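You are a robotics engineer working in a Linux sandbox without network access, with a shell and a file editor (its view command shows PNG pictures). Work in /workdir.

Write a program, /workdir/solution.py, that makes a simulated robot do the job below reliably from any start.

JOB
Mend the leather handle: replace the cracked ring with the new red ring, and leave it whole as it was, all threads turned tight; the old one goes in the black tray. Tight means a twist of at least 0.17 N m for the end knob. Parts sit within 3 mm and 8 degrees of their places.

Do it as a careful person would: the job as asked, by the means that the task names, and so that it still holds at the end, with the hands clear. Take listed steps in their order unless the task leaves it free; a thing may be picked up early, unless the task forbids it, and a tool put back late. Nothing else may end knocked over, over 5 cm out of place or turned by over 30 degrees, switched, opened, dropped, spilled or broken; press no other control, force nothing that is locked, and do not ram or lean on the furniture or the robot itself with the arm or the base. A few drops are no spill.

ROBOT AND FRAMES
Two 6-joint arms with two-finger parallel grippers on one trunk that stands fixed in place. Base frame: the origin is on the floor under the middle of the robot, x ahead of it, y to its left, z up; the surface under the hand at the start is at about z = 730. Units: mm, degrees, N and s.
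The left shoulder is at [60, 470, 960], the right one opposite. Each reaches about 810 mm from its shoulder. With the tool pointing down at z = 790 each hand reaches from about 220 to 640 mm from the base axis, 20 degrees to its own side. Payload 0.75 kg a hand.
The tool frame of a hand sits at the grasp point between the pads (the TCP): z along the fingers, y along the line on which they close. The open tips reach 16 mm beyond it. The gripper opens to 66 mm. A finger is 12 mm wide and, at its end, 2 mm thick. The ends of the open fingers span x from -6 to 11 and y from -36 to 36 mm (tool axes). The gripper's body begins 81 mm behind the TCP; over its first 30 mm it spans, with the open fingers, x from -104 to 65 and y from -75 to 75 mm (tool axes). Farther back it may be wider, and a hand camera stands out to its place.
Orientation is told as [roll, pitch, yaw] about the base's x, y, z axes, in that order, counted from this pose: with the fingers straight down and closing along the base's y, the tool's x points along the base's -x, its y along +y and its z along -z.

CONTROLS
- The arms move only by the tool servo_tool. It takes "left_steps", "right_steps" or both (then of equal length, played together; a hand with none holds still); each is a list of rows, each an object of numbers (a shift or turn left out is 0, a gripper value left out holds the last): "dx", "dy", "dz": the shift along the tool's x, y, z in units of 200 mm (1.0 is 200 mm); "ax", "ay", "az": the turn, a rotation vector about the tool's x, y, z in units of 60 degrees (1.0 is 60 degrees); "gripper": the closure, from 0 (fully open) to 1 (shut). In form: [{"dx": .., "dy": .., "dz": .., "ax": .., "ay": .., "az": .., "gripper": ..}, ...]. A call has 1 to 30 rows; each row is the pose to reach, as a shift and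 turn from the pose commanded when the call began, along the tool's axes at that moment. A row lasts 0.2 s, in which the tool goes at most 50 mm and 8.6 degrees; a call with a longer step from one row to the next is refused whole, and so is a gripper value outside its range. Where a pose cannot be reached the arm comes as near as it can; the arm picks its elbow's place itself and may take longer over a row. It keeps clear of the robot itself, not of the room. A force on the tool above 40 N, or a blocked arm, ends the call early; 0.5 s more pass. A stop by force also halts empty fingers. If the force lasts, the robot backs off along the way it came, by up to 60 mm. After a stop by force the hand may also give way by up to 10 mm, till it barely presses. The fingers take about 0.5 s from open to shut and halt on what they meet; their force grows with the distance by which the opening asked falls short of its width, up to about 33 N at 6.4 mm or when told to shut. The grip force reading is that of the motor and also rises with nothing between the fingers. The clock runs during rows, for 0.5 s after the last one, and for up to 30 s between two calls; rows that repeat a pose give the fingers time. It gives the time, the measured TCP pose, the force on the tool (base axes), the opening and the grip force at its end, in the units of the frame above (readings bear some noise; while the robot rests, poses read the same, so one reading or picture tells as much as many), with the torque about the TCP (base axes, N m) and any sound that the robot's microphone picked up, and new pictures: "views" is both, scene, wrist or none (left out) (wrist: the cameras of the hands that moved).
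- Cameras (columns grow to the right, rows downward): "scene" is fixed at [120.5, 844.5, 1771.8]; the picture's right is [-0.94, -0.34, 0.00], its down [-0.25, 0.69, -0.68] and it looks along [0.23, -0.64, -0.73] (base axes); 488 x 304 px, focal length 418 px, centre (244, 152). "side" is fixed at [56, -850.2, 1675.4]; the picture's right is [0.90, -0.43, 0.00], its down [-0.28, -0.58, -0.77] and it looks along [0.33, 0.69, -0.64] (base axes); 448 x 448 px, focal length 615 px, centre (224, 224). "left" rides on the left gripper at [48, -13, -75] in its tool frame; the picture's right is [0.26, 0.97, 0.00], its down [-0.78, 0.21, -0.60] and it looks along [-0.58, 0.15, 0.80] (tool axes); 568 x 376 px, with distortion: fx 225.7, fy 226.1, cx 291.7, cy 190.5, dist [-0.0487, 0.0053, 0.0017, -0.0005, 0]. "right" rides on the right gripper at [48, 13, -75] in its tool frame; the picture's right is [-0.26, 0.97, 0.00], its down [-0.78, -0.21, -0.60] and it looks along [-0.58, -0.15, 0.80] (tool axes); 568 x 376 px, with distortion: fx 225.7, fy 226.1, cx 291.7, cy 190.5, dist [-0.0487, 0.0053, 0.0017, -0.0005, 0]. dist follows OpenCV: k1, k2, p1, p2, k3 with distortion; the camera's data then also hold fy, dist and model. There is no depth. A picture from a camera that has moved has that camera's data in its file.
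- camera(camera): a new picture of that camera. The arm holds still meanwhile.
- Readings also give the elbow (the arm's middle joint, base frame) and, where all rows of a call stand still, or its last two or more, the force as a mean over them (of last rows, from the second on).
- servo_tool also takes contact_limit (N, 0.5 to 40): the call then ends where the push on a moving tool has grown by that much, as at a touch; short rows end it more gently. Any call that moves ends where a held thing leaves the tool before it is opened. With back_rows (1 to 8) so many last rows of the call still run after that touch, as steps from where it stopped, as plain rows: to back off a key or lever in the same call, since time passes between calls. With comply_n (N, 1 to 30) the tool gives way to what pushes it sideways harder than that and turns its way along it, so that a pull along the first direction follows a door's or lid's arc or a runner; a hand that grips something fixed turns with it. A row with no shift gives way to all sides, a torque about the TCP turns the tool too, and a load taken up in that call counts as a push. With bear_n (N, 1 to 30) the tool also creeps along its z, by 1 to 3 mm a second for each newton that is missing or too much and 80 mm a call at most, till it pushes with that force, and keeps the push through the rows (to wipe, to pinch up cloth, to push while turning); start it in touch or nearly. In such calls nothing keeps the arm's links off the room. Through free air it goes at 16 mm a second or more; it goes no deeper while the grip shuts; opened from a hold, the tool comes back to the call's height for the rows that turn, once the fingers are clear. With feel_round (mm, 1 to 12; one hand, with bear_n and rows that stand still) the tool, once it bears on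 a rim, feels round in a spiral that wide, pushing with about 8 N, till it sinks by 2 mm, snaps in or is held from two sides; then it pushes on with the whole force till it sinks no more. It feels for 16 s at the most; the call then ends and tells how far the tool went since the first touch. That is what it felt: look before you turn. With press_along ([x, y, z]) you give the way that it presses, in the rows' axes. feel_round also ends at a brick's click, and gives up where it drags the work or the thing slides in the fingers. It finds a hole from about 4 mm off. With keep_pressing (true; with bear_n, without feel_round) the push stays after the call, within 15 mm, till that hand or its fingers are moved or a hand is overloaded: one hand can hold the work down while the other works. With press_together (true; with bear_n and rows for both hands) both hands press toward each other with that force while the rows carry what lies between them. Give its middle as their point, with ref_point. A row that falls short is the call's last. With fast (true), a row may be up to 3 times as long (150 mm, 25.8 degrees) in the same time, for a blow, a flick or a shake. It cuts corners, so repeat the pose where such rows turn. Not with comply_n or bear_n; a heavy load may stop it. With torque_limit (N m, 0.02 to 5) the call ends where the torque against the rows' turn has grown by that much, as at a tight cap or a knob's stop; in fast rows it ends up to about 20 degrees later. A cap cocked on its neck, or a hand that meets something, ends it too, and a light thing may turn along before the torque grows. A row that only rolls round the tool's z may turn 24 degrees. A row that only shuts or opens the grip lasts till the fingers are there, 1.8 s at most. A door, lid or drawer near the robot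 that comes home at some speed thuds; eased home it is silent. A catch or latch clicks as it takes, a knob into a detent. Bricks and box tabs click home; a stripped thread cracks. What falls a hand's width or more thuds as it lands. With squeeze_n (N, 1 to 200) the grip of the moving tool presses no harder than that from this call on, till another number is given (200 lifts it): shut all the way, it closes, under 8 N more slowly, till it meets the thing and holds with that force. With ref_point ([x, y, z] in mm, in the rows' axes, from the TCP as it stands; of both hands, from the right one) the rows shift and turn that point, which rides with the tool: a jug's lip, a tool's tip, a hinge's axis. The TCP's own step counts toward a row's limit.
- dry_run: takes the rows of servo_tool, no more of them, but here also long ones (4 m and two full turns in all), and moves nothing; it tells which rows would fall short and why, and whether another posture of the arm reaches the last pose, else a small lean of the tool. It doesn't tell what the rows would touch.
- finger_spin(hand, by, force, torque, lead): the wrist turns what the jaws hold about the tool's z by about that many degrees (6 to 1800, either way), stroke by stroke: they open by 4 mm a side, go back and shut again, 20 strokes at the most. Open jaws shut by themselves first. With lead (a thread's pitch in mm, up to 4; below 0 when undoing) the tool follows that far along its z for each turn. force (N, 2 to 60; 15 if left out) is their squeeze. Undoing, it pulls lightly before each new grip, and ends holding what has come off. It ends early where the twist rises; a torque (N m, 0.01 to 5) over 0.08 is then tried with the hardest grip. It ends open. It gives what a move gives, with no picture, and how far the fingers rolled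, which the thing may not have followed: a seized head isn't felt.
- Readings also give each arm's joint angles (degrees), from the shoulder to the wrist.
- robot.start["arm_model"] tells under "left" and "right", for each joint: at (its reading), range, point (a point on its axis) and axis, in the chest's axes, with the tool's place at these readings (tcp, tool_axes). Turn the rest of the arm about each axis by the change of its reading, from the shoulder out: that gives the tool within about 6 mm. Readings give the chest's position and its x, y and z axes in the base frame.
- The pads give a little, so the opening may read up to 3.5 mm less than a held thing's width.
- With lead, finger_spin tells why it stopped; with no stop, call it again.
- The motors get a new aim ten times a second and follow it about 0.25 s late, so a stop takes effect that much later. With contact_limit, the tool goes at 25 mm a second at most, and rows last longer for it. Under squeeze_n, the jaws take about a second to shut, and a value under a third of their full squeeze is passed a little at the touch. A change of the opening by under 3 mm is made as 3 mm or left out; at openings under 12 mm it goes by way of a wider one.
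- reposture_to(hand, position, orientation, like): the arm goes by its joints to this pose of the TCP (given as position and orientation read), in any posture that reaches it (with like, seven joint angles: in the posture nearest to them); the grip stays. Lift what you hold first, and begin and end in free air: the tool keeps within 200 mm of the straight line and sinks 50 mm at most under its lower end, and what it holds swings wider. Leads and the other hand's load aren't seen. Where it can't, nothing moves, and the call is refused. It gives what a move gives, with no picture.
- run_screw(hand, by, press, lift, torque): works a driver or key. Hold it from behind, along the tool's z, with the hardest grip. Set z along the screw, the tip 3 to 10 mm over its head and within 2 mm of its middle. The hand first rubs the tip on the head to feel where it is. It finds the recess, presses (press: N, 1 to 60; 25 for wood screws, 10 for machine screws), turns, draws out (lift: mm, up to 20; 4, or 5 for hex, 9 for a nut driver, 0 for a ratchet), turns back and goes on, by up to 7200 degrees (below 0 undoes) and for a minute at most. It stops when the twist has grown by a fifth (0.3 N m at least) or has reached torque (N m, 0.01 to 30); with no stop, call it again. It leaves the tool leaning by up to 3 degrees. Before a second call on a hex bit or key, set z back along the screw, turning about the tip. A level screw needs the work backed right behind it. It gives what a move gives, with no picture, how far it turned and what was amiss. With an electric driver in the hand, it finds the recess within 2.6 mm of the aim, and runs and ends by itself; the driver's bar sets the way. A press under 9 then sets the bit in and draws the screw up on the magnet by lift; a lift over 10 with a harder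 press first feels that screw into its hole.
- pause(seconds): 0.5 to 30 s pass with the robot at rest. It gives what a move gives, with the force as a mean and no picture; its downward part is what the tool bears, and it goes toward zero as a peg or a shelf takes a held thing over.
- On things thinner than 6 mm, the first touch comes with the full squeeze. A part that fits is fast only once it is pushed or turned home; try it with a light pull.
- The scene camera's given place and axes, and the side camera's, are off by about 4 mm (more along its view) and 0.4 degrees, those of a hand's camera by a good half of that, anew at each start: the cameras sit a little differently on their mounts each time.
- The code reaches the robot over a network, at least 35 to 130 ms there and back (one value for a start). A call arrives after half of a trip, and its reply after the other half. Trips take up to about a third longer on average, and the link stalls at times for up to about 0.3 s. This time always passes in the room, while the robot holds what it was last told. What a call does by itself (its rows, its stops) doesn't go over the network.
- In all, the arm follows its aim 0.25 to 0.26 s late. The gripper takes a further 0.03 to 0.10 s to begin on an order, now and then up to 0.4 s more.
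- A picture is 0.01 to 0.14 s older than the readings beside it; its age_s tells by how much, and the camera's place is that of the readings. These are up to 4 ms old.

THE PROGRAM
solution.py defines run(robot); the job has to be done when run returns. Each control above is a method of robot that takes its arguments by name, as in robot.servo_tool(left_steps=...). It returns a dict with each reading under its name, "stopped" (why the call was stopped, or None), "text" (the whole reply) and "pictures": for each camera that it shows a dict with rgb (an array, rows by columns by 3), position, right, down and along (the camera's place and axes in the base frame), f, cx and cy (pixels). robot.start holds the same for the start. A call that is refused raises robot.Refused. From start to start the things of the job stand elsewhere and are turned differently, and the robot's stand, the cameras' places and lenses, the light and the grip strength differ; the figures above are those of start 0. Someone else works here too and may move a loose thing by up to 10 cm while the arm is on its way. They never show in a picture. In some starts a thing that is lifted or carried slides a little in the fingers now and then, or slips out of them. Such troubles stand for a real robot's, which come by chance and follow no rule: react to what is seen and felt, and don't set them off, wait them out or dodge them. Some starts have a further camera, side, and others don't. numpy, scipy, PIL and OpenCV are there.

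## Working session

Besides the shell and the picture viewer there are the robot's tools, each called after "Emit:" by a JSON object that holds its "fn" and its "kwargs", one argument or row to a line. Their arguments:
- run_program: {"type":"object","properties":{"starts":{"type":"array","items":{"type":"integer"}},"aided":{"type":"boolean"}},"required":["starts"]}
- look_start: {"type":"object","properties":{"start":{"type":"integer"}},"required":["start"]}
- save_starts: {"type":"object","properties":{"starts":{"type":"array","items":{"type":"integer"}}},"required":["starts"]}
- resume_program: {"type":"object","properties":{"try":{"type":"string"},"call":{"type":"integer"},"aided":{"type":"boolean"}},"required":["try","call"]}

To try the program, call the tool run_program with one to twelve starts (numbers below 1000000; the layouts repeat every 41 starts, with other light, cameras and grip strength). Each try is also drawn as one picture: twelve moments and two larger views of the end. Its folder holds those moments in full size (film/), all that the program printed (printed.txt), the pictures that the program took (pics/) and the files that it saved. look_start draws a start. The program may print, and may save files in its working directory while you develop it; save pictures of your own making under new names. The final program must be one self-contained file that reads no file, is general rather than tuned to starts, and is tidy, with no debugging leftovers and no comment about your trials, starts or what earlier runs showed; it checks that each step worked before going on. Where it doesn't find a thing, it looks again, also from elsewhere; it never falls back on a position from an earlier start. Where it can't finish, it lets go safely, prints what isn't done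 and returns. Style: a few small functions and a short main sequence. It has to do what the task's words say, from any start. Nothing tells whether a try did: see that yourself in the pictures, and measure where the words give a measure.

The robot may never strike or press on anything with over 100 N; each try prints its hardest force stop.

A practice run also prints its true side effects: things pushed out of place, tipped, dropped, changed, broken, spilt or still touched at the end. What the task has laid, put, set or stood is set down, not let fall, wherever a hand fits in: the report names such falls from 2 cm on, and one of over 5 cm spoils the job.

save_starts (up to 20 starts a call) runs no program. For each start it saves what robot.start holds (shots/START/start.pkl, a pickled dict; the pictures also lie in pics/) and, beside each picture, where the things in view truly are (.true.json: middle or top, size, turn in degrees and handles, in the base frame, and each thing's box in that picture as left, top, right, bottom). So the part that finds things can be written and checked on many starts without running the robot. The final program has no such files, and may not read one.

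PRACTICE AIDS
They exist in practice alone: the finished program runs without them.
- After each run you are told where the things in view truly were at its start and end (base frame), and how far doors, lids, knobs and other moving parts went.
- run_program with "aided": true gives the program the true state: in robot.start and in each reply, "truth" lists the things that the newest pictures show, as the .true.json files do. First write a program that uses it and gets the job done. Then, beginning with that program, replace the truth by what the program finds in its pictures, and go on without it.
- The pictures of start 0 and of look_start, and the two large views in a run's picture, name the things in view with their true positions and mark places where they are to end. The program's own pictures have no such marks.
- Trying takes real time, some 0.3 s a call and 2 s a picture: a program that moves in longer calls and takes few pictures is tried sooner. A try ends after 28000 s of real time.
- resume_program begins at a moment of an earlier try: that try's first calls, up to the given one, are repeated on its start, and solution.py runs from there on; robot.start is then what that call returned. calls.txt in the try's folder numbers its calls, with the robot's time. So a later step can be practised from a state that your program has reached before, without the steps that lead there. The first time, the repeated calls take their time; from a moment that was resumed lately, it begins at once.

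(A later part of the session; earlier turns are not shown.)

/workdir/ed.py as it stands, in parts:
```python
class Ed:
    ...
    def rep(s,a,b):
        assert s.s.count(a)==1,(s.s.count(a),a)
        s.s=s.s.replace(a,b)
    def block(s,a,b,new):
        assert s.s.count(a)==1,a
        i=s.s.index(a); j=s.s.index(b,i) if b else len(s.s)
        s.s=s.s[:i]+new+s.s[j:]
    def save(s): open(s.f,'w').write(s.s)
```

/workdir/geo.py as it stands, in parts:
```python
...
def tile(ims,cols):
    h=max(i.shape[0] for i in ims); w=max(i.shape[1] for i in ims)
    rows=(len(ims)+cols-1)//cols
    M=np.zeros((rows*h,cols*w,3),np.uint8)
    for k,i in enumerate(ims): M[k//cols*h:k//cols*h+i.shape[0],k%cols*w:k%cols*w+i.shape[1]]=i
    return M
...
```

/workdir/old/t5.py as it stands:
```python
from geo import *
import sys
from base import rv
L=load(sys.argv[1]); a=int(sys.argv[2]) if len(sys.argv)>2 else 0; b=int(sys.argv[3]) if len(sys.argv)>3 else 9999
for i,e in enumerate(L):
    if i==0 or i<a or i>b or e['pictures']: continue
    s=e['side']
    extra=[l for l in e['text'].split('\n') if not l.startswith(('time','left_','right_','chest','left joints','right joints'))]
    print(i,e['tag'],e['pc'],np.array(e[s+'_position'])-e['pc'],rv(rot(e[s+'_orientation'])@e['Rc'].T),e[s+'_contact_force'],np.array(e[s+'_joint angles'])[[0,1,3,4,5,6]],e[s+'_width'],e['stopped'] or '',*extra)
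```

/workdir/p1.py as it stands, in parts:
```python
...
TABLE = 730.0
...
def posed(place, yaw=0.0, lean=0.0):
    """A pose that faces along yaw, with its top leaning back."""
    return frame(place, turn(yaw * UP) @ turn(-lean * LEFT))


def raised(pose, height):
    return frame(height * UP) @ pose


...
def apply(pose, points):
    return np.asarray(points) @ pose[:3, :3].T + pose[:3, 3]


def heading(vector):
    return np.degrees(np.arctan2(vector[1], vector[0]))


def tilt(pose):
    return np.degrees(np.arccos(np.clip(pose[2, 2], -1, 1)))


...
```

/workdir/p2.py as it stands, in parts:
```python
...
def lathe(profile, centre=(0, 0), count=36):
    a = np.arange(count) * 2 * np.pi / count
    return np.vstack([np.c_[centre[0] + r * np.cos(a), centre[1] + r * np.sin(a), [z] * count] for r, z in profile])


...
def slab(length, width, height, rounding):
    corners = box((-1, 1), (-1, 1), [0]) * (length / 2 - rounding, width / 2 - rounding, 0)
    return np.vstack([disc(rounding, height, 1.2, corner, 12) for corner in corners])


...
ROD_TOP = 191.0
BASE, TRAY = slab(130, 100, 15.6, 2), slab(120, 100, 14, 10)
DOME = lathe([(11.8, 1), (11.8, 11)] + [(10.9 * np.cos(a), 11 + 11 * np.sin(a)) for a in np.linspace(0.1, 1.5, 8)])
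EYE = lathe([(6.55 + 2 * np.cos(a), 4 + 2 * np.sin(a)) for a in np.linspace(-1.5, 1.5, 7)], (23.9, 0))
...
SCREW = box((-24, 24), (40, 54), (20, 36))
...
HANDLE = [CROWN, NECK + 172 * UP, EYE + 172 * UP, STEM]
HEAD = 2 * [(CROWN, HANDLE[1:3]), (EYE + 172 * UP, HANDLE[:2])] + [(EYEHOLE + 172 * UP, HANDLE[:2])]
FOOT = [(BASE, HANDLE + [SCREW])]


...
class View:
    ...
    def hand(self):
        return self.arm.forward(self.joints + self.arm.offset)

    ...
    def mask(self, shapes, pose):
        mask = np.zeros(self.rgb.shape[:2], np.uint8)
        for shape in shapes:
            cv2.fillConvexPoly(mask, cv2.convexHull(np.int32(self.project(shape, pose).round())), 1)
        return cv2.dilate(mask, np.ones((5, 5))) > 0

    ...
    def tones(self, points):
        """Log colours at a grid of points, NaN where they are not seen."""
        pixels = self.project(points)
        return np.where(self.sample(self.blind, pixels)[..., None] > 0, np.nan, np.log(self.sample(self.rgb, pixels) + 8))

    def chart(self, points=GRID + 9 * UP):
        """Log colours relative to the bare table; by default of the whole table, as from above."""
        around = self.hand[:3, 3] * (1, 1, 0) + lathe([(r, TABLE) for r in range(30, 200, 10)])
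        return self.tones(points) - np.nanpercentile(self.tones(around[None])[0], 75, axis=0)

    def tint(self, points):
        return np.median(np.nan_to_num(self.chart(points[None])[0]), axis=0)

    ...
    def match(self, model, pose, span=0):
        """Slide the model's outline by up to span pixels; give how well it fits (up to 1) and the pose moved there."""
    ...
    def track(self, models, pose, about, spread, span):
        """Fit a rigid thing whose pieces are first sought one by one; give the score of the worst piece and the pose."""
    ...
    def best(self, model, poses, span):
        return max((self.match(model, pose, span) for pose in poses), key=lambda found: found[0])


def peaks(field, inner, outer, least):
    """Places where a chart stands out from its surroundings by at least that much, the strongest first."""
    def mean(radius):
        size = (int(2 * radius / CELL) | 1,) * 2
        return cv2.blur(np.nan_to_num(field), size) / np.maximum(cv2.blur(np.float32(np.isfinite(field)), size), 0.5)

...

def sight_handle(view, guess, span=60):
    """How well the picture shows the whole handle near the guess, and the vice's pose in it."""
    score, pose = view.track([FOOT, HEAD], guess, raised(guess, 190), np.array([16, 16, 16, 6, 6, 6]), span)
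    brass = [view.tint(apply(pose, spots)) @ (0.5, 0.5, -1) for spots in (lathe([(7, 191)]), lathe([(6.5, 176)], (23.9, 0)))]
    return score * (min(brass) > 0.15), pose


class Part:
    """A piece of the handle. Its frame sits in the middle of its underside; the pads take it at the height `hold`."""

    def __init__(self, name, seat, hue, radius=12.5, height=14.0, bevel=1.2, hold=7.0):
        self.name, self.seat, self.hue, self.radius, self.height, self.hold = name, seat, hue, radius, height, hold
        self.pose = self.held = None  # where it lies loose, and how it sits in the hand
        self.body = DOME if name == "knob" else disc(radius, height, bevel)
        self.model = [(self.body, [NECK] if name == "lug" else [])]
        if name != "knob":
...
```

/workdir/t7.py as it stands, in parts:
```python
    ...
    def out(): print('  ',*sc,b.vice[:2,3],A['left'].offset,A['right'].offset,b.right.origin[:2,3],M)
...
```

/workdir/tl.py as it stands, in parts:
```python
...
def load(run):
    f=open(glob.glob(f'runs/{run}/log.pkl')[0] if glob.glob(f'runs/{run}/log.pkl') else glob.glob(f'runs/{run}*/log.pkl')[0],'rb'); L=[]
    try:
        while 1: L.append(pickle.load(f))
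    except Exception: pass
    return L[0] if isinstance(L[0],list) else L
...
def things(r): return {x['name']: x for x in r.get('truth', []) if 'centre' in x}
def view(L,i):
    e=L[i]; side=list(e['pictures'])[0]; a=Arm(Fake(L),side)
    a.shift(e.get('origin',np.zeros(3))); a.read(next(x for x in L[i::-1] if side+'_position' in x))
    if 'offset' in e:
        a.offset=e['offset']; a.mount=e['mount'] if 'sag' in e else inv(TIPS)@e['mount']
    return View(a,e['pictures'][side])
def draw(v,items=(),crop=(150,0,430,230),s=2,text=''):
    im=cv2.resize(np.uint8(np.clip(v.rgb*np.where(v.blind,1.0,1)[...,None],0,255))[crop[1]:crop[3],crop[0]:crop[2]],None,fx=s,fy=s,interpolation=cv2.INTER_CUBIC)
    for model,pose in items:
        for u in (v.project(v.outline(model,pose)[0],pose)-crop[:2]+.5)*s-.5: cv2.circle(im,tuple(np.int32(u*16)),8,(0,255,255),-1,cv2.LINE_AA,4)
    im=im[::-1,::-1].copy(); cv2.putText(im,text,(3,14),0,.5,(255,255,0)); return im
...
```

```bash
cd /workdir && cat dev.py ed.py tl.py; cat t5.py t7.py; cat geo.py
```

```text
# ---- development wrapper ----
import pickle, sys, traceback, time
np.set_printoptions(precision=1, suppress=True, linewidth=200)
LOG = []
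class Spy:
    def __init__(s, robot): s.r = robot; s.start = robot.start; s.Refused = robot.Refused; s.f = open('log.pkl', 'wb'); s.keep(dict(robot.start, call='start', where=''))
    def keep(s, e): LOG.append(e); pickle.dump(e, s.f); s.f.flush()
    def __getattr__(s, name):
        def call(**kw):
            r = getattr(s.r, name)(**kw)
            f = sys._getframe(1); w = []; st = {}
            while f and f.f_code.co_name != 'run':
                w.append(f.f_code.co_name); a = f.f_locals.get('self')
                if isinstance(a, Arm) and 'side' not in st: st.update(side=a.side, origin=a.origin[:3, 3].copy(), offset=np.copy(a.offset), mount=a.mount.copy(), sag=a.sag.copy(), joints=a.joints.copy(), width=a.width, load=a.load and a.load.name, aim=a.aim.copy())
                if f.f_code.co_name == 'play' and 'path' in f.f_locals: st['goal'] = f.f_locals['path'][-1]
                p = f.f_locals.get('part')
                if p is not None and 'part' not in st and hasattr(p, 'name'): st['part'] = {k: np.copy(v) if isinstance(v, np.ndarray) else v for k, v in vars(p).items() if k in ('name', 'pose', 'held', 'seat')}
                if hasattr(a, 'vice') and a.vice is not None: st['vice'] = a.vice.copy()
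                f = f.f_back
            s.keep(dict(r, call=name, args=kw, where='<'.join(w), wall=time.time(), cpu=time.process_time(), **st)); return r
        return call
def things(r): return {x['name']: x for x in r.get('truth', []) if 'centre' in x}
def extra(r): return [l for l in r['text'].split('\n') if not l.startswith(('time','left_','right_','chest','left joints','right joints'))]
def say(*a): print(f'[{len(LOG) - 1}]', *a)
def note(*a): print(f'[{len(LOG) - 1}]', *a, file=open('notes.txt', 'a'))
_main = globals().get('main') or run
def run(robot):
    try: _main(Spy(robot))
    except Exception: print(traceback.format_exc()[-900:])
class Ed:
    def __init__(s,f): s.f=f; s.s=open(f).read()
    def rep(s,a,b):
        assert s.s.count(a)==1,(s.s.count(a),a)
        s.s=s.s.replace(a,b)
    def block(s,a,b,new):
        assert s.s.count(a)==1,a
        i=s.s.index(a); j=s.s.index(b,i) if b else len(s.s)
        s.s=s.s[:i]+new+s.s[j:]
    def save(s): open(s.f,'w').write(s.s)
import sys,pickle,glob,numpy as np,cv2,os
exec(''.join(open(f).read() for f in ('p1.py','p2.py','p3.py') if os.path.exists(f)))
from geo import tile,save,truth
np.set_printoptions(precision=1,suppress=True,linewidth=220)
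def load(run):
    f=open(glob.glob(f'runs/{run}/log.pkl')[0] if glob.glob(f'runs/{run}/log.pkl') else glob.glob(f'runs/{run}*/log.pkl')[0],'rb'); L=[]
    try:
        while 1: L.append(pickle.load(f))
    except Exception: pass
    return L[0] if isinstance(L[0],list) else L
class Fake:
    def __init__(s,L): s.start=L[0]
def extra(r): return [l for l in r['text'].split('\n') if not l.startswith(('time','left_','right_','chest','left joints','right joints'))]
def things(r): return {x['name']: x for x in r.get('truth', []) if 'centre' in x}
def view(L,i):
    e=L[i]; side=list(e['pictures'])[0]; a=Arm(Fake(L),side)
    a.shift(e.get('origin',np.zeros(3))); a.read(next(x for x in L[i::-1] if side+'_position' in x))
    if 'offset' in e:
        a.offset=e['offset']; a.mount=e['mount'] if 'sag' in e else inv(TIPS)@e['mount']
    return View(a,e['pictures'][side])
def draw(v,items=(),crop=(150,0,430,230),s=2,text=''):
    im=cv2.resize(np.uint8(np.clip(v.rgb*np.where(v.blind,1.0,1)[...,None],0,255))[crop[1]:crop[3],crop[0]:crop[2]],None,fx=s,fy=s,interpolation=cv2.INTER_CUBIC)
    for model,pose in items:
        for u in (v.project(v.outline(model,pose)[0],pose)-crop[:2]+.5)*s-.5: cv2.circle(im,tuple(np.int32(u*16)),8,(0,255,255),-1,cv2.LINE_AA,4)
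    im=im[::-1,::-1].copy(); cv2.putText(im,text,(3,14),0,.5,(255,255,0)); return im
def show(L,idx,crop=(150,0,430,230),s=2,cols=3,f='v/a.png'):
    save(f,tile([draw(view(L,i),(),crop,s,f"{i} {L[i]['where'][5:30]}") for i in idx],cols))
if __name__=='__main__':
    L=load(sys.argv[1]); A={s:Arm(Fake(L),s) for s in('left','right')}
    if sys.argv[2]=='show':
        idx=[i for i,e in enumerate(L) if i and e['pictures']]; show(L,eval(sys.argv[3]),*eval(sys.argv[4]) if len(sys.argv)>4 else [])
        sys.exit()
    for i in range(int(sys.argv[2]),min(len(L),int(sys.argv[3])+1)):
        e=L[i]
        if 'left_position' not in e: print(i,e['where'][:30]); continue
        s=e.get('side','left'); a=A[s]; a.shift(e.get('origin',np.zeros(3))-a.origin[:3,3]); a.read(e); a.offset=e.get('offset',a.offset); o=[]
        if 'goal' in e: o=['err',(a.pose-a.forward(e['goal']))[:3,3]]
        print(i,s[0],int(e['time']),e['where'].replace('send<','').replace('play<','')[:22],a.pose[:3,3],round(heading(a.pose[:3,0])),*o,'F',np.round(e[s+'_contact_force']).astype(int),e[s+'_ft_torque'][2],'w',a.width,*[x[:70] for x in extra(e)])
import tl,time,pickle,traceback
from tl import *
tl.note=lambda *a:None
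for s in range(int(sys.argv[1]),int(sys.argv[2])):
    L=[pickle.load(open(f'shots/{s}/start.pkl','rb'))]; T=truth(s)
    b=Bench(Fake(L)); t0=time.process_time(); out=[]
    P=lambda n,z=730:posed([*T[n]['centre'][:2],z],T[n]['yaw'])
    b.vice=posed([*T['cracked ring']['centre'][:2],730],T['handle vice']['yaw'])
    b.spares=P('spares tray') if 'spares tray' in T else None; b.bin=P('black tray') if 'black tray' in T else None; b.red.pose=P('red ring',734) if 'red ring' in T else None
    try:
        b.plan_strokes(); out+=[b.rod(0)[:2],b.lean,b.swing]
        for p in [b.knob,*b.stack,b.cracked]:
            pose=frame(b.rod(p.seat)); yaw=b.facing
            if p is b.cracked and b.right.reaches(posed(b.rod(224), b.right.bearing(b.rod(0)), STRETCH)): out+=['RIGHT']; continue
            if p is b.lug:
                eye=heading(b.vice[:3,0]); across=wrap(2*(eye-yaw))/2
                pose,yaw=pose@posed(0,eye),yaw+across-np.clip(across,-22,22)
            g=p.grip(pose,yaw,25 if p is b.cracked else b.lean)
            if not(b.left.reaches(g) and b.left.reaches(aloft(g))): out+=['UNREACH',p.name]
            p.held=inv(g)@pose; t=time.process_time()
            place,yaw=free_spot(b,b.left,p,b.right if p is b.cracked else b.left)
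            p.pose=p.carried(place,yaw)@p.held
            out+=[p.name[:3],(place-b.rod(0))[:2].astype(int),int(wrap(yaw-b.left.bearing(place))),f'{time.process_time()-t:.1f}s' if time.process_time()-t>.5 else '']
        b.cracked.pose=None
        for p in [b.red,*b.stack[::-1],b.knob]:
            if p.pose is None: continue
            g=b.best_grip(b.left,p,p.pose)
            if g is None: out+=['NOGRIP',p.name]; continue
            if clearance(g,b.obstacles(p))<0: out+=['tight',p.name,int(clearance(g,b.obstacles(p)))]
            if rod_yaw(b,p,inv(g)@p.pose) is None: out+=['NOYAW',p.name]
            p.pose=None
    except Trouble as e: out.append(e)
    print(s,*out,round(time.process_time()-t0,1))
from tl import *
import tl; tl.note=lambda *a:None
def redo(L,show=None):
    b=Bench(Fake(L)); A=dict(left=b.left,right=b.right); S={s:[] for s in A}; sc=[]; ims=[]
    def V(i):
        e=L[i]; a=A[e['side']]; a.read(next(x for x in L[i::-1] if 'left_position' in x)); a.mount=e['mount']; return View(a,e['pictures'][a.side])
    def out(): print('  ',*sc,b.vice[:2,3],A['left'].offset,A['right'].offset,b.right.origin[:2,3],M)
    M={}; n=0
    for i,e in enumerate(L):
        if e['where'].startswith('look<face_handle<find_vice'):
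            if sc and n<2: out()
            n+=1; S={s:[] for s in A}; b.left.offset=np.zeros(6); b.right.offset=np.zeros(6); b.right.shift(-b.right.origin[:3,3])
            v=V(i); place=e['vice'][:3,3]
            _, pose = v.best(FOOT, [posed(place, yaw) for yaw in range(0, 180, 4)], 45)
            r=sorted([sight_handle(v, pose @ posed(0, yaw), 25) for yaw in (0, 180)],key=lambda f:-f[0]); p=r[0][1]
            sc=[f'V{r[0][0]:.2f}/{r[1][0]:.2f}'+('' if heading(p[:3,0])<0 else 'WRONG')]
            if n>2: print(sc[0],end=' ')
            b.vice,_=calibrate_joints(b.left, [(v, inv(v.camera) @ p)], posed(place, heading(p[:3, 0])))
        if e['where'].startswith('look<face_handle<calibrate') and n in (1,6):
            a=A[e['side']]
            v=V(i); s,p=sight_handle(v,v.match(FOOT,b.vice,40)[1],20); sc.append(round(float(s),2))
            if s<.5: ims.append(draw(v,[(FOOT+HEAD,p)],(170,0,400,200),1.6,f'{i} {s:.2f} {v.match(FOOT,p)[0]:.2f} {v.match(HEAD,p)[0]:.2f}'))
            if s>.4:
                S[a.side].append((v,inv(v.camera)@p)); vice,m=calibrate_joints(a,S[a.side],b.vice); M[a.side[0]]=round(float(m),1)
                if a is b.left: b.vice=vice
                a.shift((b.vice-vice)[:3,3])
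    out()
    dz=[];rod=[];ring=[]
    for i,e in enumerate(L):
        if e['where'].startswith('send<grip<set_down') and e['side']=='left':
            a=A['left']; a.read(L[i-1]); dz.append((a.pose@e['part']['held'])[2,3]-730)
        if e['where'].startswith('look<thread') and L[i-1]['where'].startswith('send<play<settle<travel'):
            rod.append(sight_rod(b,V(i),e['part']['seat'])-b.rod(191))
        if e['where'].startswith('look<sight_part') and e['part']['name'] in('cracked ring','red ring') and len(ring)<3:
            v=V(i); T=things(e).get(e['part']['name'])
            if T and norm(v.hand[:3,3]-T['centre'])<90:
                g=frame(np.array(T['centre'])-7*UP); s,p=v.match(b.cracked.model,g,50)
                p=v.fit(b.cracked.model,p,raised(p,7),np.array([20,20,20,.3,.3,1]),(4,3,2,1.5)); ring.append((e['side'][0],(p-g)[:3,3].round(1).tolist()))
    if ring: print('       dz',np.array(dz[:5]),'rod',np.mean(rod,0)[:2] if rod else '',ring)
    return ims
if __name__=='__main__':
  all=[]
  for run in sorted(os.listdir('runs')):
    if run[:3] in sys.argv[1:]:
        L=load(run); print(run,end=''); all+=redo(L)
  if all: save('v/a.png',tile(all[:12],4))
import numpy as np, cv2, pickle, json, glob
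from scipy.spatial.transform import Rotation as Rot
R0=np.diag([-1.,1,-1])
def rot(rpy): return Rot.from_euler('xyz',rpy,degrees=True).as_matrix()@R0
def KD(p):
    K=np.array([[p['f'],0,p['cx']],[0,p.get('fy',p['f']),p['cy']],[0,0,1.]])
    return K,np.array(p.get('dist',np.zeros(5)),float)
def axes(p):
    A=np.array([p['right'],p['down'],p['along']]).T
    u,_,v=np.linalg.svd(A); return u@v
def projc(p,c):
    K,D=KD(p)
    x=c[...,0]/c[...,2]; y=c[...,1]/c[...,2]; r=x*x+y*y
    g=1+D[0]*r+D[1]*r*r+D[4]*r**3
    u=x*g+2*D[2]*x*y+D[3]*(r+2*x*x); v=y*g+D[2]*(r+2*y*y)+2*D[3]*x*y
    return np.stack([K[0,0]*u+K[0,2],K[1,1]*v+K[1,2]],-1)
def proj(p,X,R=None,t=None):
    R=axes(p) if R is None else R; t=np.array(p['position']) if t is None else t
    return projc(p,(np.asarray(X,float)-t)@R)
def top(p,z,x0,x1,y0,y1,res,R=None,t=None):
    xs=np.arange(x1,x0,-res); ys=np.arange(y1,y0,-res)
    X=np.stack([*np.meshgrid(xs,ys,indexing='ij'),np.full((len(xs),len(ys)),z)],-1)
    uv=proj(p,X,R,t).astype(np.float32)
    return cv2.remap(p['rgb'],uv[...,0],uv[...,1],cv2.INTER_CUBIC)
def truth(s):
    T={}
    for f in glob.glob(f'shots/{s}/pics/*.true.json'):
        for t in json.load(open(f))['things']:
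            if 'centre' in t: T[t['name']]=t
    return T
def tile(ims,cols):
    h=max(i.shape[0] for i in ims); w=max(i.shape[1] for i in ims)
    rows=(len(ims)+cols-1)//cols
    M=np.zeros((rows*h,cols*w,3),np.uint8)
    for k,i in enumerate(ims): M[k//cols*h:k//cols*h+i.shape[0],k%cols*w:k%cols*w+i.shape[1]]=i
    return M
def save(f,im): cv2.imwrite(f,im[...,::-1])
def load(run):
    L=pickle.load(open(glob.glob(f'runs/{run}*/log.pkl')[0],'rb')); out=[]
    for e in L:
        out.append(dict({k:v for k,v in (out[-1] if out else {}).items() if k!='pictures'},**e))
    return out
np.set_printoptions(precision=1,suppress=True,linewidth=200)
```

```bash
cd /workdir && cat > t6.py <<'EOF'
from tl import *
import tl; tl.note=lambda *a:None
L=load('013_start53'); ims=[]
for i,e in enumerate(L):
    if e['where'].startswith('look<face_handle<find_vice'):
        v=view(L,i); v.arm.offset=np.zeros(6); place=e['vice'][:3,3]
        s, pose = v.best(FOOT, [posed(place, yaw) for yaw in range(0, 180, 4)], 45)
        print(i,s,pose[:3,3],heading(pose[:3,0]))
        for span in (25,35,45,60):
            r=[sight_handle(v, pose @ posed(0, yaw), span) for yaw in (0, 180)]
            print(span,[(round(x[0],2),round(heading(x[1][:3,0])),round(tilt(x[1]),1)) for x in r])
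        for yaw in (0,180):
            p=pose@posed(0,yaw)
            ims.append(draw(v,[(FOOT+HEAD,p)],(150,0,430,230),2))
        break
save('v/a.png',tile(ims,2))
EOF
rm -f v/a.png; python3 t6.py
```

```text
9 0.4256612773742485 [482.1 104.  730. ] 84.0
25 [(np.float64(0.0), 88, np.float64(8.7)), (np.float64(0.0), -94, np.float64(3.8))]
35 [(np.float64(0.0), 88, np.float64(8.7)), (np.float64(0.0), -94, np.float64(3.8))]
45 [(np.float64(0.0), 83, np.float64(18.8)), (np.float64(0.0), -94, np.float64(3.8))]
60 [(np.float64(0.0), 83, np.float64(18.8)), (np.float64(0.0), -94, np.float64(3.8))]
```

View /workdir/v/a.png

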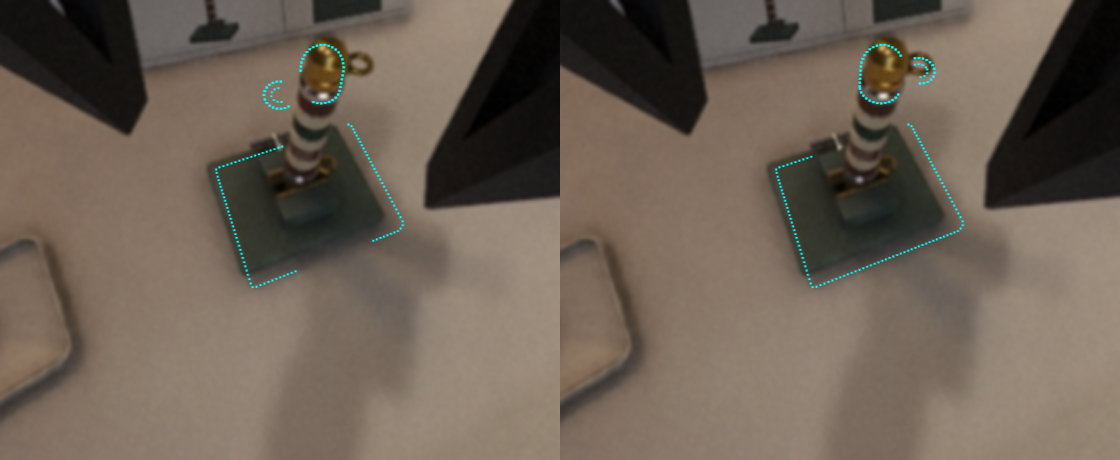

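```bash
cd /workdir && cat > t6.py <<'EOF'
from tl import *
import tl; tl.note=lambda *a:None
L=load('013_start53'); ims=[]
for i,e in enumerate(L):
    if e['where'].startswith('look<face_handle<find_vice'):
        v=view(L,i); v.arm.offset=np.zeros(6); place=e['vice'][:3,3]
        s, pose = v.best(FOOT, [posed(place, yaw) for yaw in range(0, 180, 4)], 45)
        guess=pose@posed(0,180)
        score, p = v.track([FOOT, HEAD], guess, raised(guess, 190), np.array([16, 16, 16, 6, 6, 6]), 25)
        print(score,[v.tint(apply(p, spots)) @ (0.5, 0.5, -1) for spots in (lathe([(7, 191)]), lathe([(6.5, 176)], (23.9, 0)))])
        ims.append(draw(v,[(FOOT+HEAD,p)],(150,0,430,230),2))
        v.rgb=v.rgb*(1-.6*v.blind[...,None])
        around = v.hand[:3, 3] * (1, 1, 0) + lathe([(r, TABLE) for r in range(30, 200, 10)])
        print(np.nanpercentile(v.tones(around[None])[0], 75, axis=0), v.tones(apply(p,lathe([(7, 191)]))[None])[0][::6])
        ims.append(draw(v,[],(150,0,430,230),2))
        break
save('v/a.png',tile(ims,2))
EOF
rm -f v/a.png; python3 t6.py
```

```text
0.4452284551648931 [np.float64(0.8169550895690918), np.float64(0.10663628578186035)]
[5.  4.9 4.8] [[4.7 4.5 3.7]
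 [4.5 4.3 3.5]
 [4.2 3.9 3.2]
 [4.6 4.3 3.5]
 [4.7 4.3 3.4]
 [4.8 4.5 3.7]]
```

View /workdir/v/a.png

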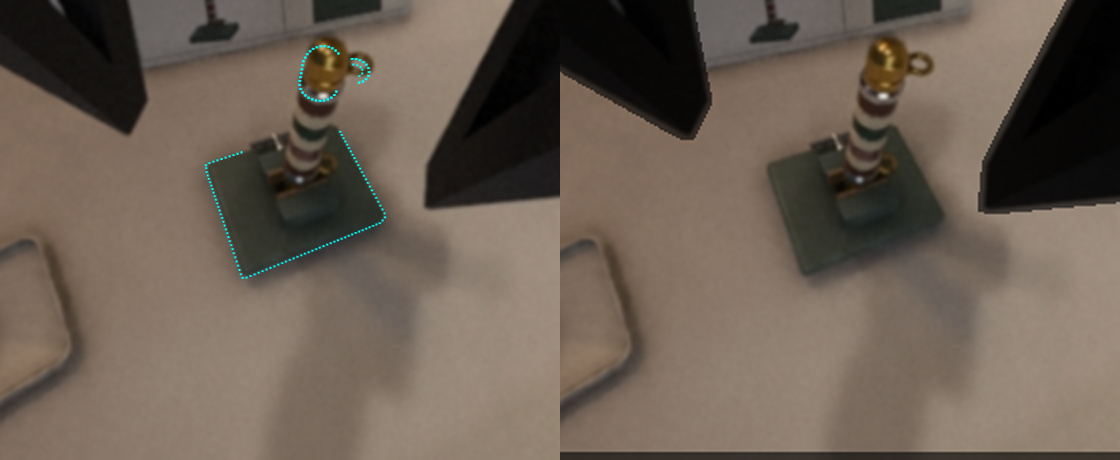

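```bash
cd /workdir && cat > t6.py <<'EOF'
from tl import *
import tl; tl.note=lambda *a:None
L=load('013_start53'); ims=[]
for i,e in enumerate(L):
    if e['where'].startswith('look<face_handle<find_vice'):
        v=view(L,i); v.arm.offset=np.zeros(6); place=e['vice'][:3,3]
        s, pose = v.best(FOOT, [posed(place, yaw) for yaw in range(0, 180, 4)], 45)
        p=pose@posed(0,180)
        s,q=v.match(HEAD,p,25); print(s); ims.append(draw(v,[(HEAD,q)],(200,80,360,230),3))
        for k in range(2):
            score, p = v.track([FOOT, HEAD], p, raised(p, 190), np.array([16, 16, 16, 6, 6, 6]), 25)
            print(score,p[:3,3],heading(p[:3,0]),tilt(p),[v.tint(apply(p, spots)) @ (0.5, 0.5, -1) for spots in (lathe([(7, 191)]), lathe([(6.5, 176)], (23.9, 0)))])
            ims.append(draw(v,[(FOOT+HEAD,p)],(200,80,360,230),3))
        print(things(e).get('handle vice'))
        break
save('v/a.png',tile(ims,3))
EOF
rm -f v/a.png; python3 t6.py
```

```text
0.6388230001926423
0.4452284551648931 [495.9 109.4 717.8] -94.07516836261709 3.8477009554809998 [np.float64(0.8169550895690918), np.float64(0.10663628578186035)]
0.7787074907574543 [494.6 109.8 720. ] -94.30558877025739 5.042084208007934 [np.float64(0.9098086357116699), np.float64(0.4616866111755371)]
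{'name': 'handle vice', 'centre': [491.0, 78.0, 825.0], 'size': [130.0, 102.0, 191.0], 'yaw': -92.0, 'tilt': 0, 'foot_top_z': [730.0, 921.0]}
```

View /workdir/v/a.png

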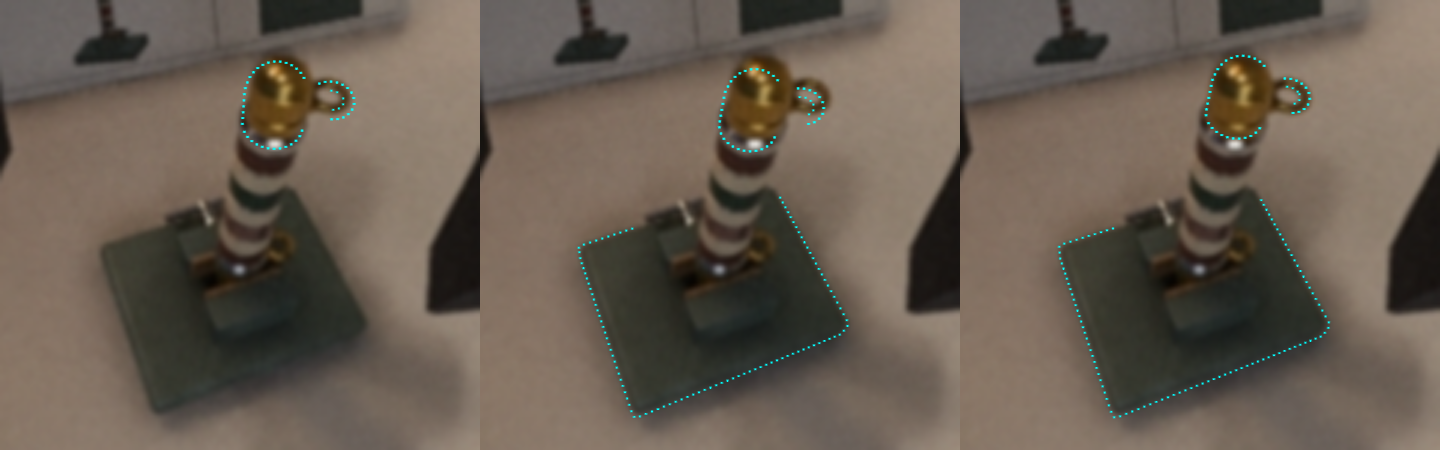

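```bash
cd /workdir && ls runs; grep -hE "seat|thread|felt|TROUBLE|lug yaw" runs/012_start1/notes.txt | cut -c1-230; grep -hE "stroke|tighten" runs/012_start1/notes.txt | tail -32 | cut -c1-120
```

```text
003_start0
004_start7
005_start4
006_start13
006_start20
007_start13
008_start13
008_start4
008_start7
009_start13
010_start13
010_start20
011_start13
012_start0
012_start1
012_start4
012_start7
013_start43
013_start44
013_start46
013_start47
013_start49
013_start51
013_start53
013_start57
013_start58
013_start60
[106] lug yaw 0.88 -3.966787286339553
[136] TROUBLE a part slipped out of the fingers
[204] TROUBLE the black tray was not found
[213] TROUBLE a part slipped out of the fingers
[283] thread red ring [ 0.3 -0.1 -8. ] 0.9
[285] seat red ring 0.7 2.0
[301] thread lower cream ring [-0.2 -0.7 -7.8] 1.1
[303] seat lower cream ring -1.5 0.9
[318] thread green ring [-0.1 -0.2 -7.5] 0.8
[320] seat green ring 0.4 2.8
[340] thread upper cream ring [ 0.3  0.4 -9.5] 0.3
[342] seat upper cream ring 29.2 2.1
[342] TROUBLE the upper cream ring sticks above its place
[364] thread upper cream ring [ 0.3 -0.6 -8.2] 1.6
[366] seat upper cream ring 34.9 -1.1
[366] TROUBLE the upper cream ring sticks above its place
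[401] thread upper cream ring [ 0.3 -0.4 -7.8] 0.7
[404] seat upper cream ring 0.6 3.0
[421] thread brown ring [ 0.2 -0.6 -8.4] 1.2
[423] seat brown ring 26.1 -0.9
[423] TROUBLE the brown ring sticks above its place
[447] thread brown ring [ 0.4 -1.2 -8.4] 1.2
[449] seat brown ring 26.7 3.2
[449] TROUBLE the brown ring sticks above its place
[474] thread brown ring [ 0.5 -0.8 -7.6] 1.4
[476] seat brown ring 26.6 -1.1
[476] TROUBLE the brown ring sticks above its place
[501] thread brown ring [ 0.3 -0.8 -7.2] 1.1
[503] seat brown ring 26.3 -0.9
[503] TROUBLE the brown ring sticks above its place
[527] thread brown ring [ 0.7 -0.7 -8.9] 1.0
[530] seat brown ring -0.3 2.9
[547] thread ferrule [ 0.1 -0.5 -8.4] 1.4
[549] seat ferrule 13.5 -0.5
[549] TROUBLE the ferrule sticks above its place
[552] TROUBLE a part slipped out of the fingers
[593] thread ferrule [-0.3 -0.1 -7.7] 1.3
[596] seat ferrule 0.4 -1.8
[611] thread lug [ 0.  -0.1 -7.8] 0.2
[614] seat lug -0.7 0.2
[617] lug yaw 0.85 -4.697476526624399
[619] lug yaw 0.89 -5.558374905109474
[626] lug yaw 0.88 0.36125332502817287
[632] TROUBLE a part slipped out of the fingers
[662] thread knob [-0.1  2.7  0.6] -1.3
[663] felt knob [ 0.5 -0.7 -4.8] 3.2 ['the left tool went since the first touch: [-0.8, -1.5, -5.1]', 'stopped in row 2 (left hand): it sank and bears again, or is held from two sides; the commanded pose is now the measured one']
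[664] seat knob 0.2 0.9
[74] stroke 1539 -0.03 [3.2, -3.9, 0.9] None
[81] stroke 1759 -0.04 [3.4, -2.9, 0.3] None
[87] stroke 1979 -0.07 [2.0, -1.5, 1.7] None
[93] stroke 2198 -0.04 [3.5, -2.6, 1.8] None
[671] stroke 1940 0.04 [3.8, -4.8, 1.0] None
[676] stroke 1721 0.09 [1.9, -3.4, 1.5] None
[681] stroke 1501 0.06 [2.2, -1.7, 0.9] None
[689] stroke 1281 0.06 [2.4, -4.0, 2.3] None
[695] stroke 1062 0.06 [2.8, -3.8, 1.7] None
[701] stroke 842 0.08 [3.2, -3.6, 2.8] None
[707] stroke 623 0.04 [3.0, -3.0, -0.4] None
[713] stroke 403 0.08 [2.4, -2.4, 1.1] None
[718] stroke 398 -0.04 [1.2, -1.8, 2.1] stopped in row 5 (left hand): the torque grew by the amount asked; the commanded
[719] tighten 393 0.05 0.06
[720] tighten 388 0.06 0.06
[721] tighten 383 0.07 0.06
[722] tighten 378 0.08 0.06
[723] tighten 373 0.03 0.06
[724] tighten 368 0.05 0.06
[725] tighten 363 0.09 0.06
[726] tighten 358 0.07 0.06
[727] tighten 353 0.09 0.06
[728] tighten 348 0.04 0.06
[729] tighten 343 0.04 0.06
[730] tighten 338 0.07 0.06
[737] stroke 119 0.05 [2.5, -1.7, -0.8] None
[744] stroke -99 0.31 [1.2, -3.5, 3.1] None
[745] tighten -104 0.27 0.06
[746] tighten -109 0.25 0.06
[752] stroke -110 -0.19 [0.9, -1.6, 4.3] stopped in row 4 (left hand): the torque grew by the amount asked; the commande
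[753] tighten -115 0.32 0.06
[754] tighten -120 0.29 0.06
```

```bash
cd /workdir && ls runs/012_start1 | head -20; python3 - <<'EOF'
import json
d=json.load(open('shots/1/pics/000_scene.true.json')) if __import__('os').path.exists('shots/1/pics/000_scene.true.json') else None
import glob
d=json.load(open(glob.glob('shots/1/pics/*scene*.true.json')[0]))
for k,v in d.items():
    if k!='things': print(k,str(v)[:300])
for t in d['things']: print({k:v for k,v in t.items() if k not in('box','foot_top_z','tilt')})
EOF
grep -h "\] rod" runs/012_start1/notes.txt | head -8
```

```text
calls.txt
film
film.png
log.pkl
notes.txt
pics
printed.txt
solution.py
time_s 0.0
{'name': 'handle vice', 'centre': [374.0, 62.0, 825.0], 'size': [130.0, 102.0, 191.0], 'yaw': -96.0}
{'name': 'brown ring', 'centre': [373.0, 63.0, 801.0], 'size': [26.0, 25.0, 14.0], 'yaw': -96.0}
{'name': 'cream ring', 'centre': [373.0, 63.0, 815.0], 'size': [26.0, 25.0, 14.0], 'yaw': -96.0}
{'name': 'red ring', 'centre': [342.0, 347.0, 741.0], 'size': [26.0, 25.0, 14.0], 'yaw': -77.0}
{'name': 'cream ring', 'centre': [373.0, 63.0, 843.0], 'size': [26.0, 25.0, 14.0], 'yaw': -96.0}
{'name': 'green ring', 'centre': [373.0, 63.0, 857.0], 'size': [26.0, 25.0, 14.0], 'yaw': -96.0}
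{'name': 'cream ring', 'centre': [373.0, 63.0, 871.0], 'size': [26.0, 25.0, 14.0], 'yaw': -96.0}
{'name': 'brown ring', 'centre': [373.0, 63.0, 885.0], 'size': [26.0, 25.0, 14.0], 'yaw': -96.0}
{'name': 'ferrule', 'centre': [373.0, 63.0, 897.0], 'size': [28.0, 26.0, 10.0], 'yaw': -96.0}
{'name': 'strap lug', 'centre': [372.0, 52.0, 906.0], 'size': [45.0, 23.0, 8.0], 'yaw': -96.0}
{'name': 'end knob', 'centre': [373.0, 63.0, 921.0], 'size': [23.0, 22.0, 22.0], 'yaw': -96.0}
{'name': 'cracked ring', 'centre': [373.0, 63.0, 829.0], 'size': [26.0, 25.0, 14.0], 'yaw': -96.0}
{'name': 'black tray', 'top': [419.0, -240.0, 734.0], 'size': [110.0, 90.0], 'yaw': -101.0}
{'name': 'spares tray', 'centre': [342.0, 347.0, 737.0], 'size': [120.0, 100.0, 14.0], 'yaw': -77.0}
{'name': 'black tray', 'centre': [419.0, -240.0, 737.0], 'size': [120.0, 100.0, 14.0], 'yaw': -101.0}
[280] rod 0.63 0.84 [-1.   1.1 -0. ]
[296] rod 0.63 0.84 [-0.1  1.1 -0. ]
[315] rod 0.6 0.84 [-0.9  1.1 -0. ]
[333] rod 0.73 0.83 [ 0.   1.2 -0. ]
[361] rod 0.8 0.84 [-0.6  1.2 -0. ]
[397] rod 0.78 0.81 [-0.1  1.  -0. ]
[416] rod 0.75 0.82 [-0.8  1.4 -0. ]
[441] rod 0.69 0.83 [-0.7  1.2 -0. ]
```

```bash
cd /workdir && cat > e.py <<'EOF'
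from ed import Ed
e=Ed('p2.py')
e.block('def sight_handle(','class Part:','''def sight_handle(view, pose):
    """How well the picture shows the whole handle near that pose of the vice, and the vice's pose in it."""
    for span in (25, 10):
        score, pose = view.track([FOOT, HEAD], pose, raised(pose, 190), np.array([16, 16, 16, 6, 6, 6]), span)
    brass = [view.tint(apply(pose, spots)) @ (0.5, 0.5, -1) for spots in (lathe([(7, 191)]), lathe([(6.5, 176)], (23.9, 0)))]
    return score * (min(brass) > 0.15), pose


def sight_tray(view, place):
    """How well the picture shows a tray near that place, and the tray's pose."""
    _, pose = view.best(TRAY, [posed(place, yaw) for yaw in range(0, 180, 5)], 40)
    for span in (4, 4):
        score, pose = view.track([TRAY], pose, pose, np.array([12, 12, 5, 0.001, 0.001, 6]), span)
    return score, pose


''')
e.rep('BASE, TRAY = slab(130, 100, 15.6, 2), slab(120, 100, 14, 10)\n','')
e.rep('FOOT = [(BASE, HANDLE + [SCREW])]\n','FOOT = [(slab(130, 100, 15.6, 2), HANDLE + [SCREW])]\nTRAY = [(slab(120, 100, 14, 10), [])]\n')
e.save()
EOF
python3 e.py; sed -i 's/sight_handle(v, pose @ posed(0, yaw), 25)/sight_handle(v, pose @ posed(0, yaw))/; s/sight_handle(v,v.match(FOOT,b.vice,40)\[1\],20)/sight_handle(v,v.match(FOOT,b.vice,40)[1])/' t7.py
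cat > t6.py <<'EOF'
from tl import *
import tl; tl.note=lambda *a:None
ims=[]
for run in sorted(os.listdir('runs')):
    if run[:3] not in ('012','013','008','010'): continue
    L=load(run); out=[]
    T={}
    for e in L: T.update(things(e))
    for i,e in enumerate(L):
        if e.get('side')=='right' and e['pictures'] and e['where'].split('<')[1] in('bin_spot','discard','survey') and 'sag' in e:
            if e['where'].split('<')[1]=='survey' and not L[i-1]['pictures']: continue
            if len(out)>7: break
            v=view(L,i)
            if e['load']:
                p=Part('x',0,0); v.blind |= v.mask([p.body * 1.3], v.hand @ e['part']['held'])
            c=np.r_[T['black tray']['centre'][:2],730]
            pk=[(s,p) for s,p in peaks(-v.chart().mean(2), 40, 100, 0.3) if norm(p-c)<70]
            s,p=sight_tray(v,pk[0][1] if pk else c)
            dark=v.tint(apply(p,lathe([(32,4)]))).mean()
            out.append(f"{i}:{pk[0][0] if pk else 0:.1f}/{s:.2f}/{dark:.1f}/{(p[:3,3]-c).astype(int)}")
            if s<.65: ims.append(draw(v,[(TRAY,p)],(0,0,568,376),.7,f'{run[4:]} {i} {s:.2f}'))
    print(run,*out)
save('v/a.png',tile(ims[:12],4))
EOF
rm -f v/a.png; python3 t6.py
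```

```text
008_start13
008_start4
008_start7
010_start13
010_start20
012_start0 25:0.0/0.92/-0.8/[-38  57 -23] 28:0.8/0.97/-1.1/[-22  -4 -33] 316:0.4/0.21/0.0/[ 6 13 -1]
012_start1 25:0.6/0.97/-0.9/[ 4 25  9] 28:0.8/0.98/-1.0/[-13  14 -18] 200:0.8/0.61/0.0/[ 8 16 -9] 202:0.6/0.98/-0.9/[-3  7  8] 204:0.7/0.98/-0.9/[-6 -5 -1] 208:0.7/0.98/-0.9/[-4  7  7] 210:0.7/0.97/-0.9/[-6 -5 -2] 212:0.9/0.50/0.0/[5 7 7]
012_start4 33:0.7/0.96/-0.9/[  8 -18 -10] 36:0.7/0.98/-0.9/[17  5  5]
012_start7 25:0.6/0.96/-0.8/[ -1   3 -11] 28:0.8/0.98/-1.1/[ -2 -17 -10] 202:0.0/0.14/0.0/[-19  -9   1] 204:0.6/0.96/-0.8/[-8 17 -6] 206:0.8/0.98/-1.1/[ -7  -2 -13] 209:0.9/0.69/-1.3/[-2 -4 -2] 213:0.6/0.97/-0.8/[-8 17 -7] 215:0.8/0.98/-1.1/[ -7  -2 -12]
013_start43 25:0.6/0.97/-0.7/[-17  -3 -30] 28:0.7/0.97/-0.9/[ 10 -24  -8]
013_start44 25:0.6/0.92/-1.0/[24 14 -5] 28:0.7/0.98/-0.9/[-3 11 -7] 57:0.6/0.95/-1.0/[  4 -12  27] 60:0.7/0.98/-0.9/[ 4 17 -3] 90:0.6/0.96/-1.0/[13  1 11] 93:0.7/0.98/-0.9/[ 4 18 -4] 122:0.6/0.98/-1.0/[19 11  4] 125:0.7/0.98/-0.9/[ 3 20 -7]
013_start46 25:0.6/0.98/-0.8/[-10  18 -15] 28:0.8/0.98/-1.2/[-17 -14 -21]
013_start47 25:0.6/0.97/-0.9/[-13  17  -4] 28:0.7/0.98/-0.9/[ -9  -5 -16] 56:0.6/0.98/-0.8/[ 0 15 -6] 59:0.7/0.98/-0.9/[  0   0 -16] 87:0.6/0.98/-0.8/[ 7 11 -7] 90:0.7/0.98/-0.9/[  7   0 -14] 118:0.6/0.98/-0.8/[ 0 16 -6] 121:0.7/0.98/-0.9/[  0   2 -17]
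013_start49 25:0.6/0.97/-0.8/[ 15 -16  -7] 28:0.8/0.98/-1.1/[18  0  2] 56:0.6/0.98/-0.8/[ -2 -14  -9] 59:0.8/0.98/-1.1/[  4 -14   9] 87:0.6/0.97/-0.8/[ -1 -15 -11] 90:0.8/0.98/-1.1/[  5 -15   8] 119:0.6/0.97/-0.8/[ -1 -14 -11] 122:0.8/0.98/-1.1/[  4 -16   8]
013_start51 25:0.6/0.98/-0.8/[-11  18   0] 28:0.8/0.97/-1.2/[14 18 -9] 55:0.6/0.98/-0.8/[ 9  7 -2] 58:0.8/0.98/-1.2/[ 23  14 -18] 85:0.7/0.98/-0.8/[ 7  7 -4] 88:0.8/0.98/-1.2/[ 21  10 -20] 115:0.6/0.98/-0.8/[ 7  5 -5] 118:0.8/0.98/-1.2/[ 22  10 -19]
013_start53 25:0.6/0.98/-0.8/[ 0 12 18] 28:0.8/0.98/-1.1/[-30  -4 -27]
013_start57 25:0.5/0.98/-0.6/[  3 -18 -17] 28:0.7/0.98/-0.9/[17 -9  7]
013_start58 25:0.5/0.85/-0.4/[12 10 16] 28:0.6/0.98/-0.7/[ -5  11 -11]
013_start60 27:0.5/0.97/-0.7/[-13  17 -18] 30:0.6/0.97/-0.8/[  0   3 -16] 59:0.5/0.97/-0.7/[-2 16 15] 62:0.6/0.97/-0.8/[  2  28 -20] 91:0.5/0.97/-0.7/[-4 12 18] 94:0.6/0.96/-0.8/[  2  26 -20] 123:0.5/0.98/-0.7/[-6 10 21] 126:0.6/0.96/-0.8/[  0  29 -20]
```

View /workdir/v/a.png

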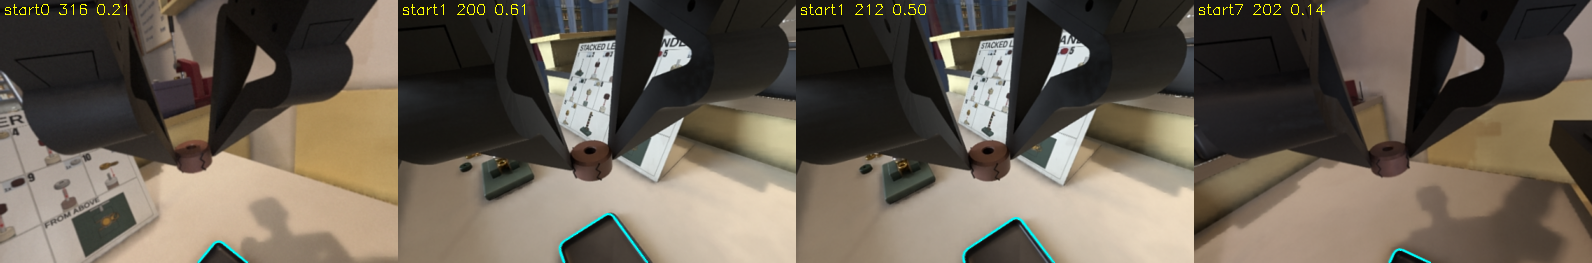

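```bash
cd /workdir && sed 's/if p is b.cracked and b.right.reaches.*$/pass/' t5.py > t5b.py && (for s in 1 5 10 21 0 12; do python3 t5b.py $s $((s+1)); done) 2>&1 | cut -c1-250
```

```text
1 [373.  63.] 0 110 kno [  2 180] 0  lug [ 62 195] -60  fer [-58 165] 30  bro [-13 120] 30  upp [ 62 300] 90  gre [-73 105] 60  low [ 47 360] 0  there is no room to set the cracked ring down 5.9
5 [431.  18.] 25 50 kno [  4 195] -30  lug [ 64 195] 30  fer [-41 150] 30  bro [ 19 135] -60  upp [ 64 255] 30  gre [-101  165] -30  low [ 79 120] 30  cra [-116    0] -30  0.7
10 [384.   9.] 20 62 kno [  6 180] -30  lug [-54 165] -30  fer [ 66 195] 0  bro [  6 120] -30  upp [ 66 135] 30  gre [ 81 270] 30  low [ 66 330] 30  there is no room to set the cracked ring down 6.7
21 [370.   8.] 14 70 kno [  5 180] 30  lug [-55 195] -30  fer [ 65 195] 30  bro [-10 120] 30  upp [ 50 135] 30  gre [ 80 255] 30  low [-70 120] -30  there is no room to set the cracked ring down 6.0
0 [485.  67.] 25 50 kno [ 20 180] -30  lug [-40 150] -30  fer [ 65 225] 30  bro [ 20 120] 30  upp [ 80 165] 30  gre [ 50 285] 30  low [-100  150] 30  cra [-100    0] 60  0.7
12 [490.  78.] 25 50 kno [  5 195] -30  lug [-55 195] 30  fer [ 50 240] 30  bro [  5 135] 30  upp [ 65 180] 30  gre [-55 135] 30  low [-70 255] 60  cra [-100    0] 60  0.7
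```

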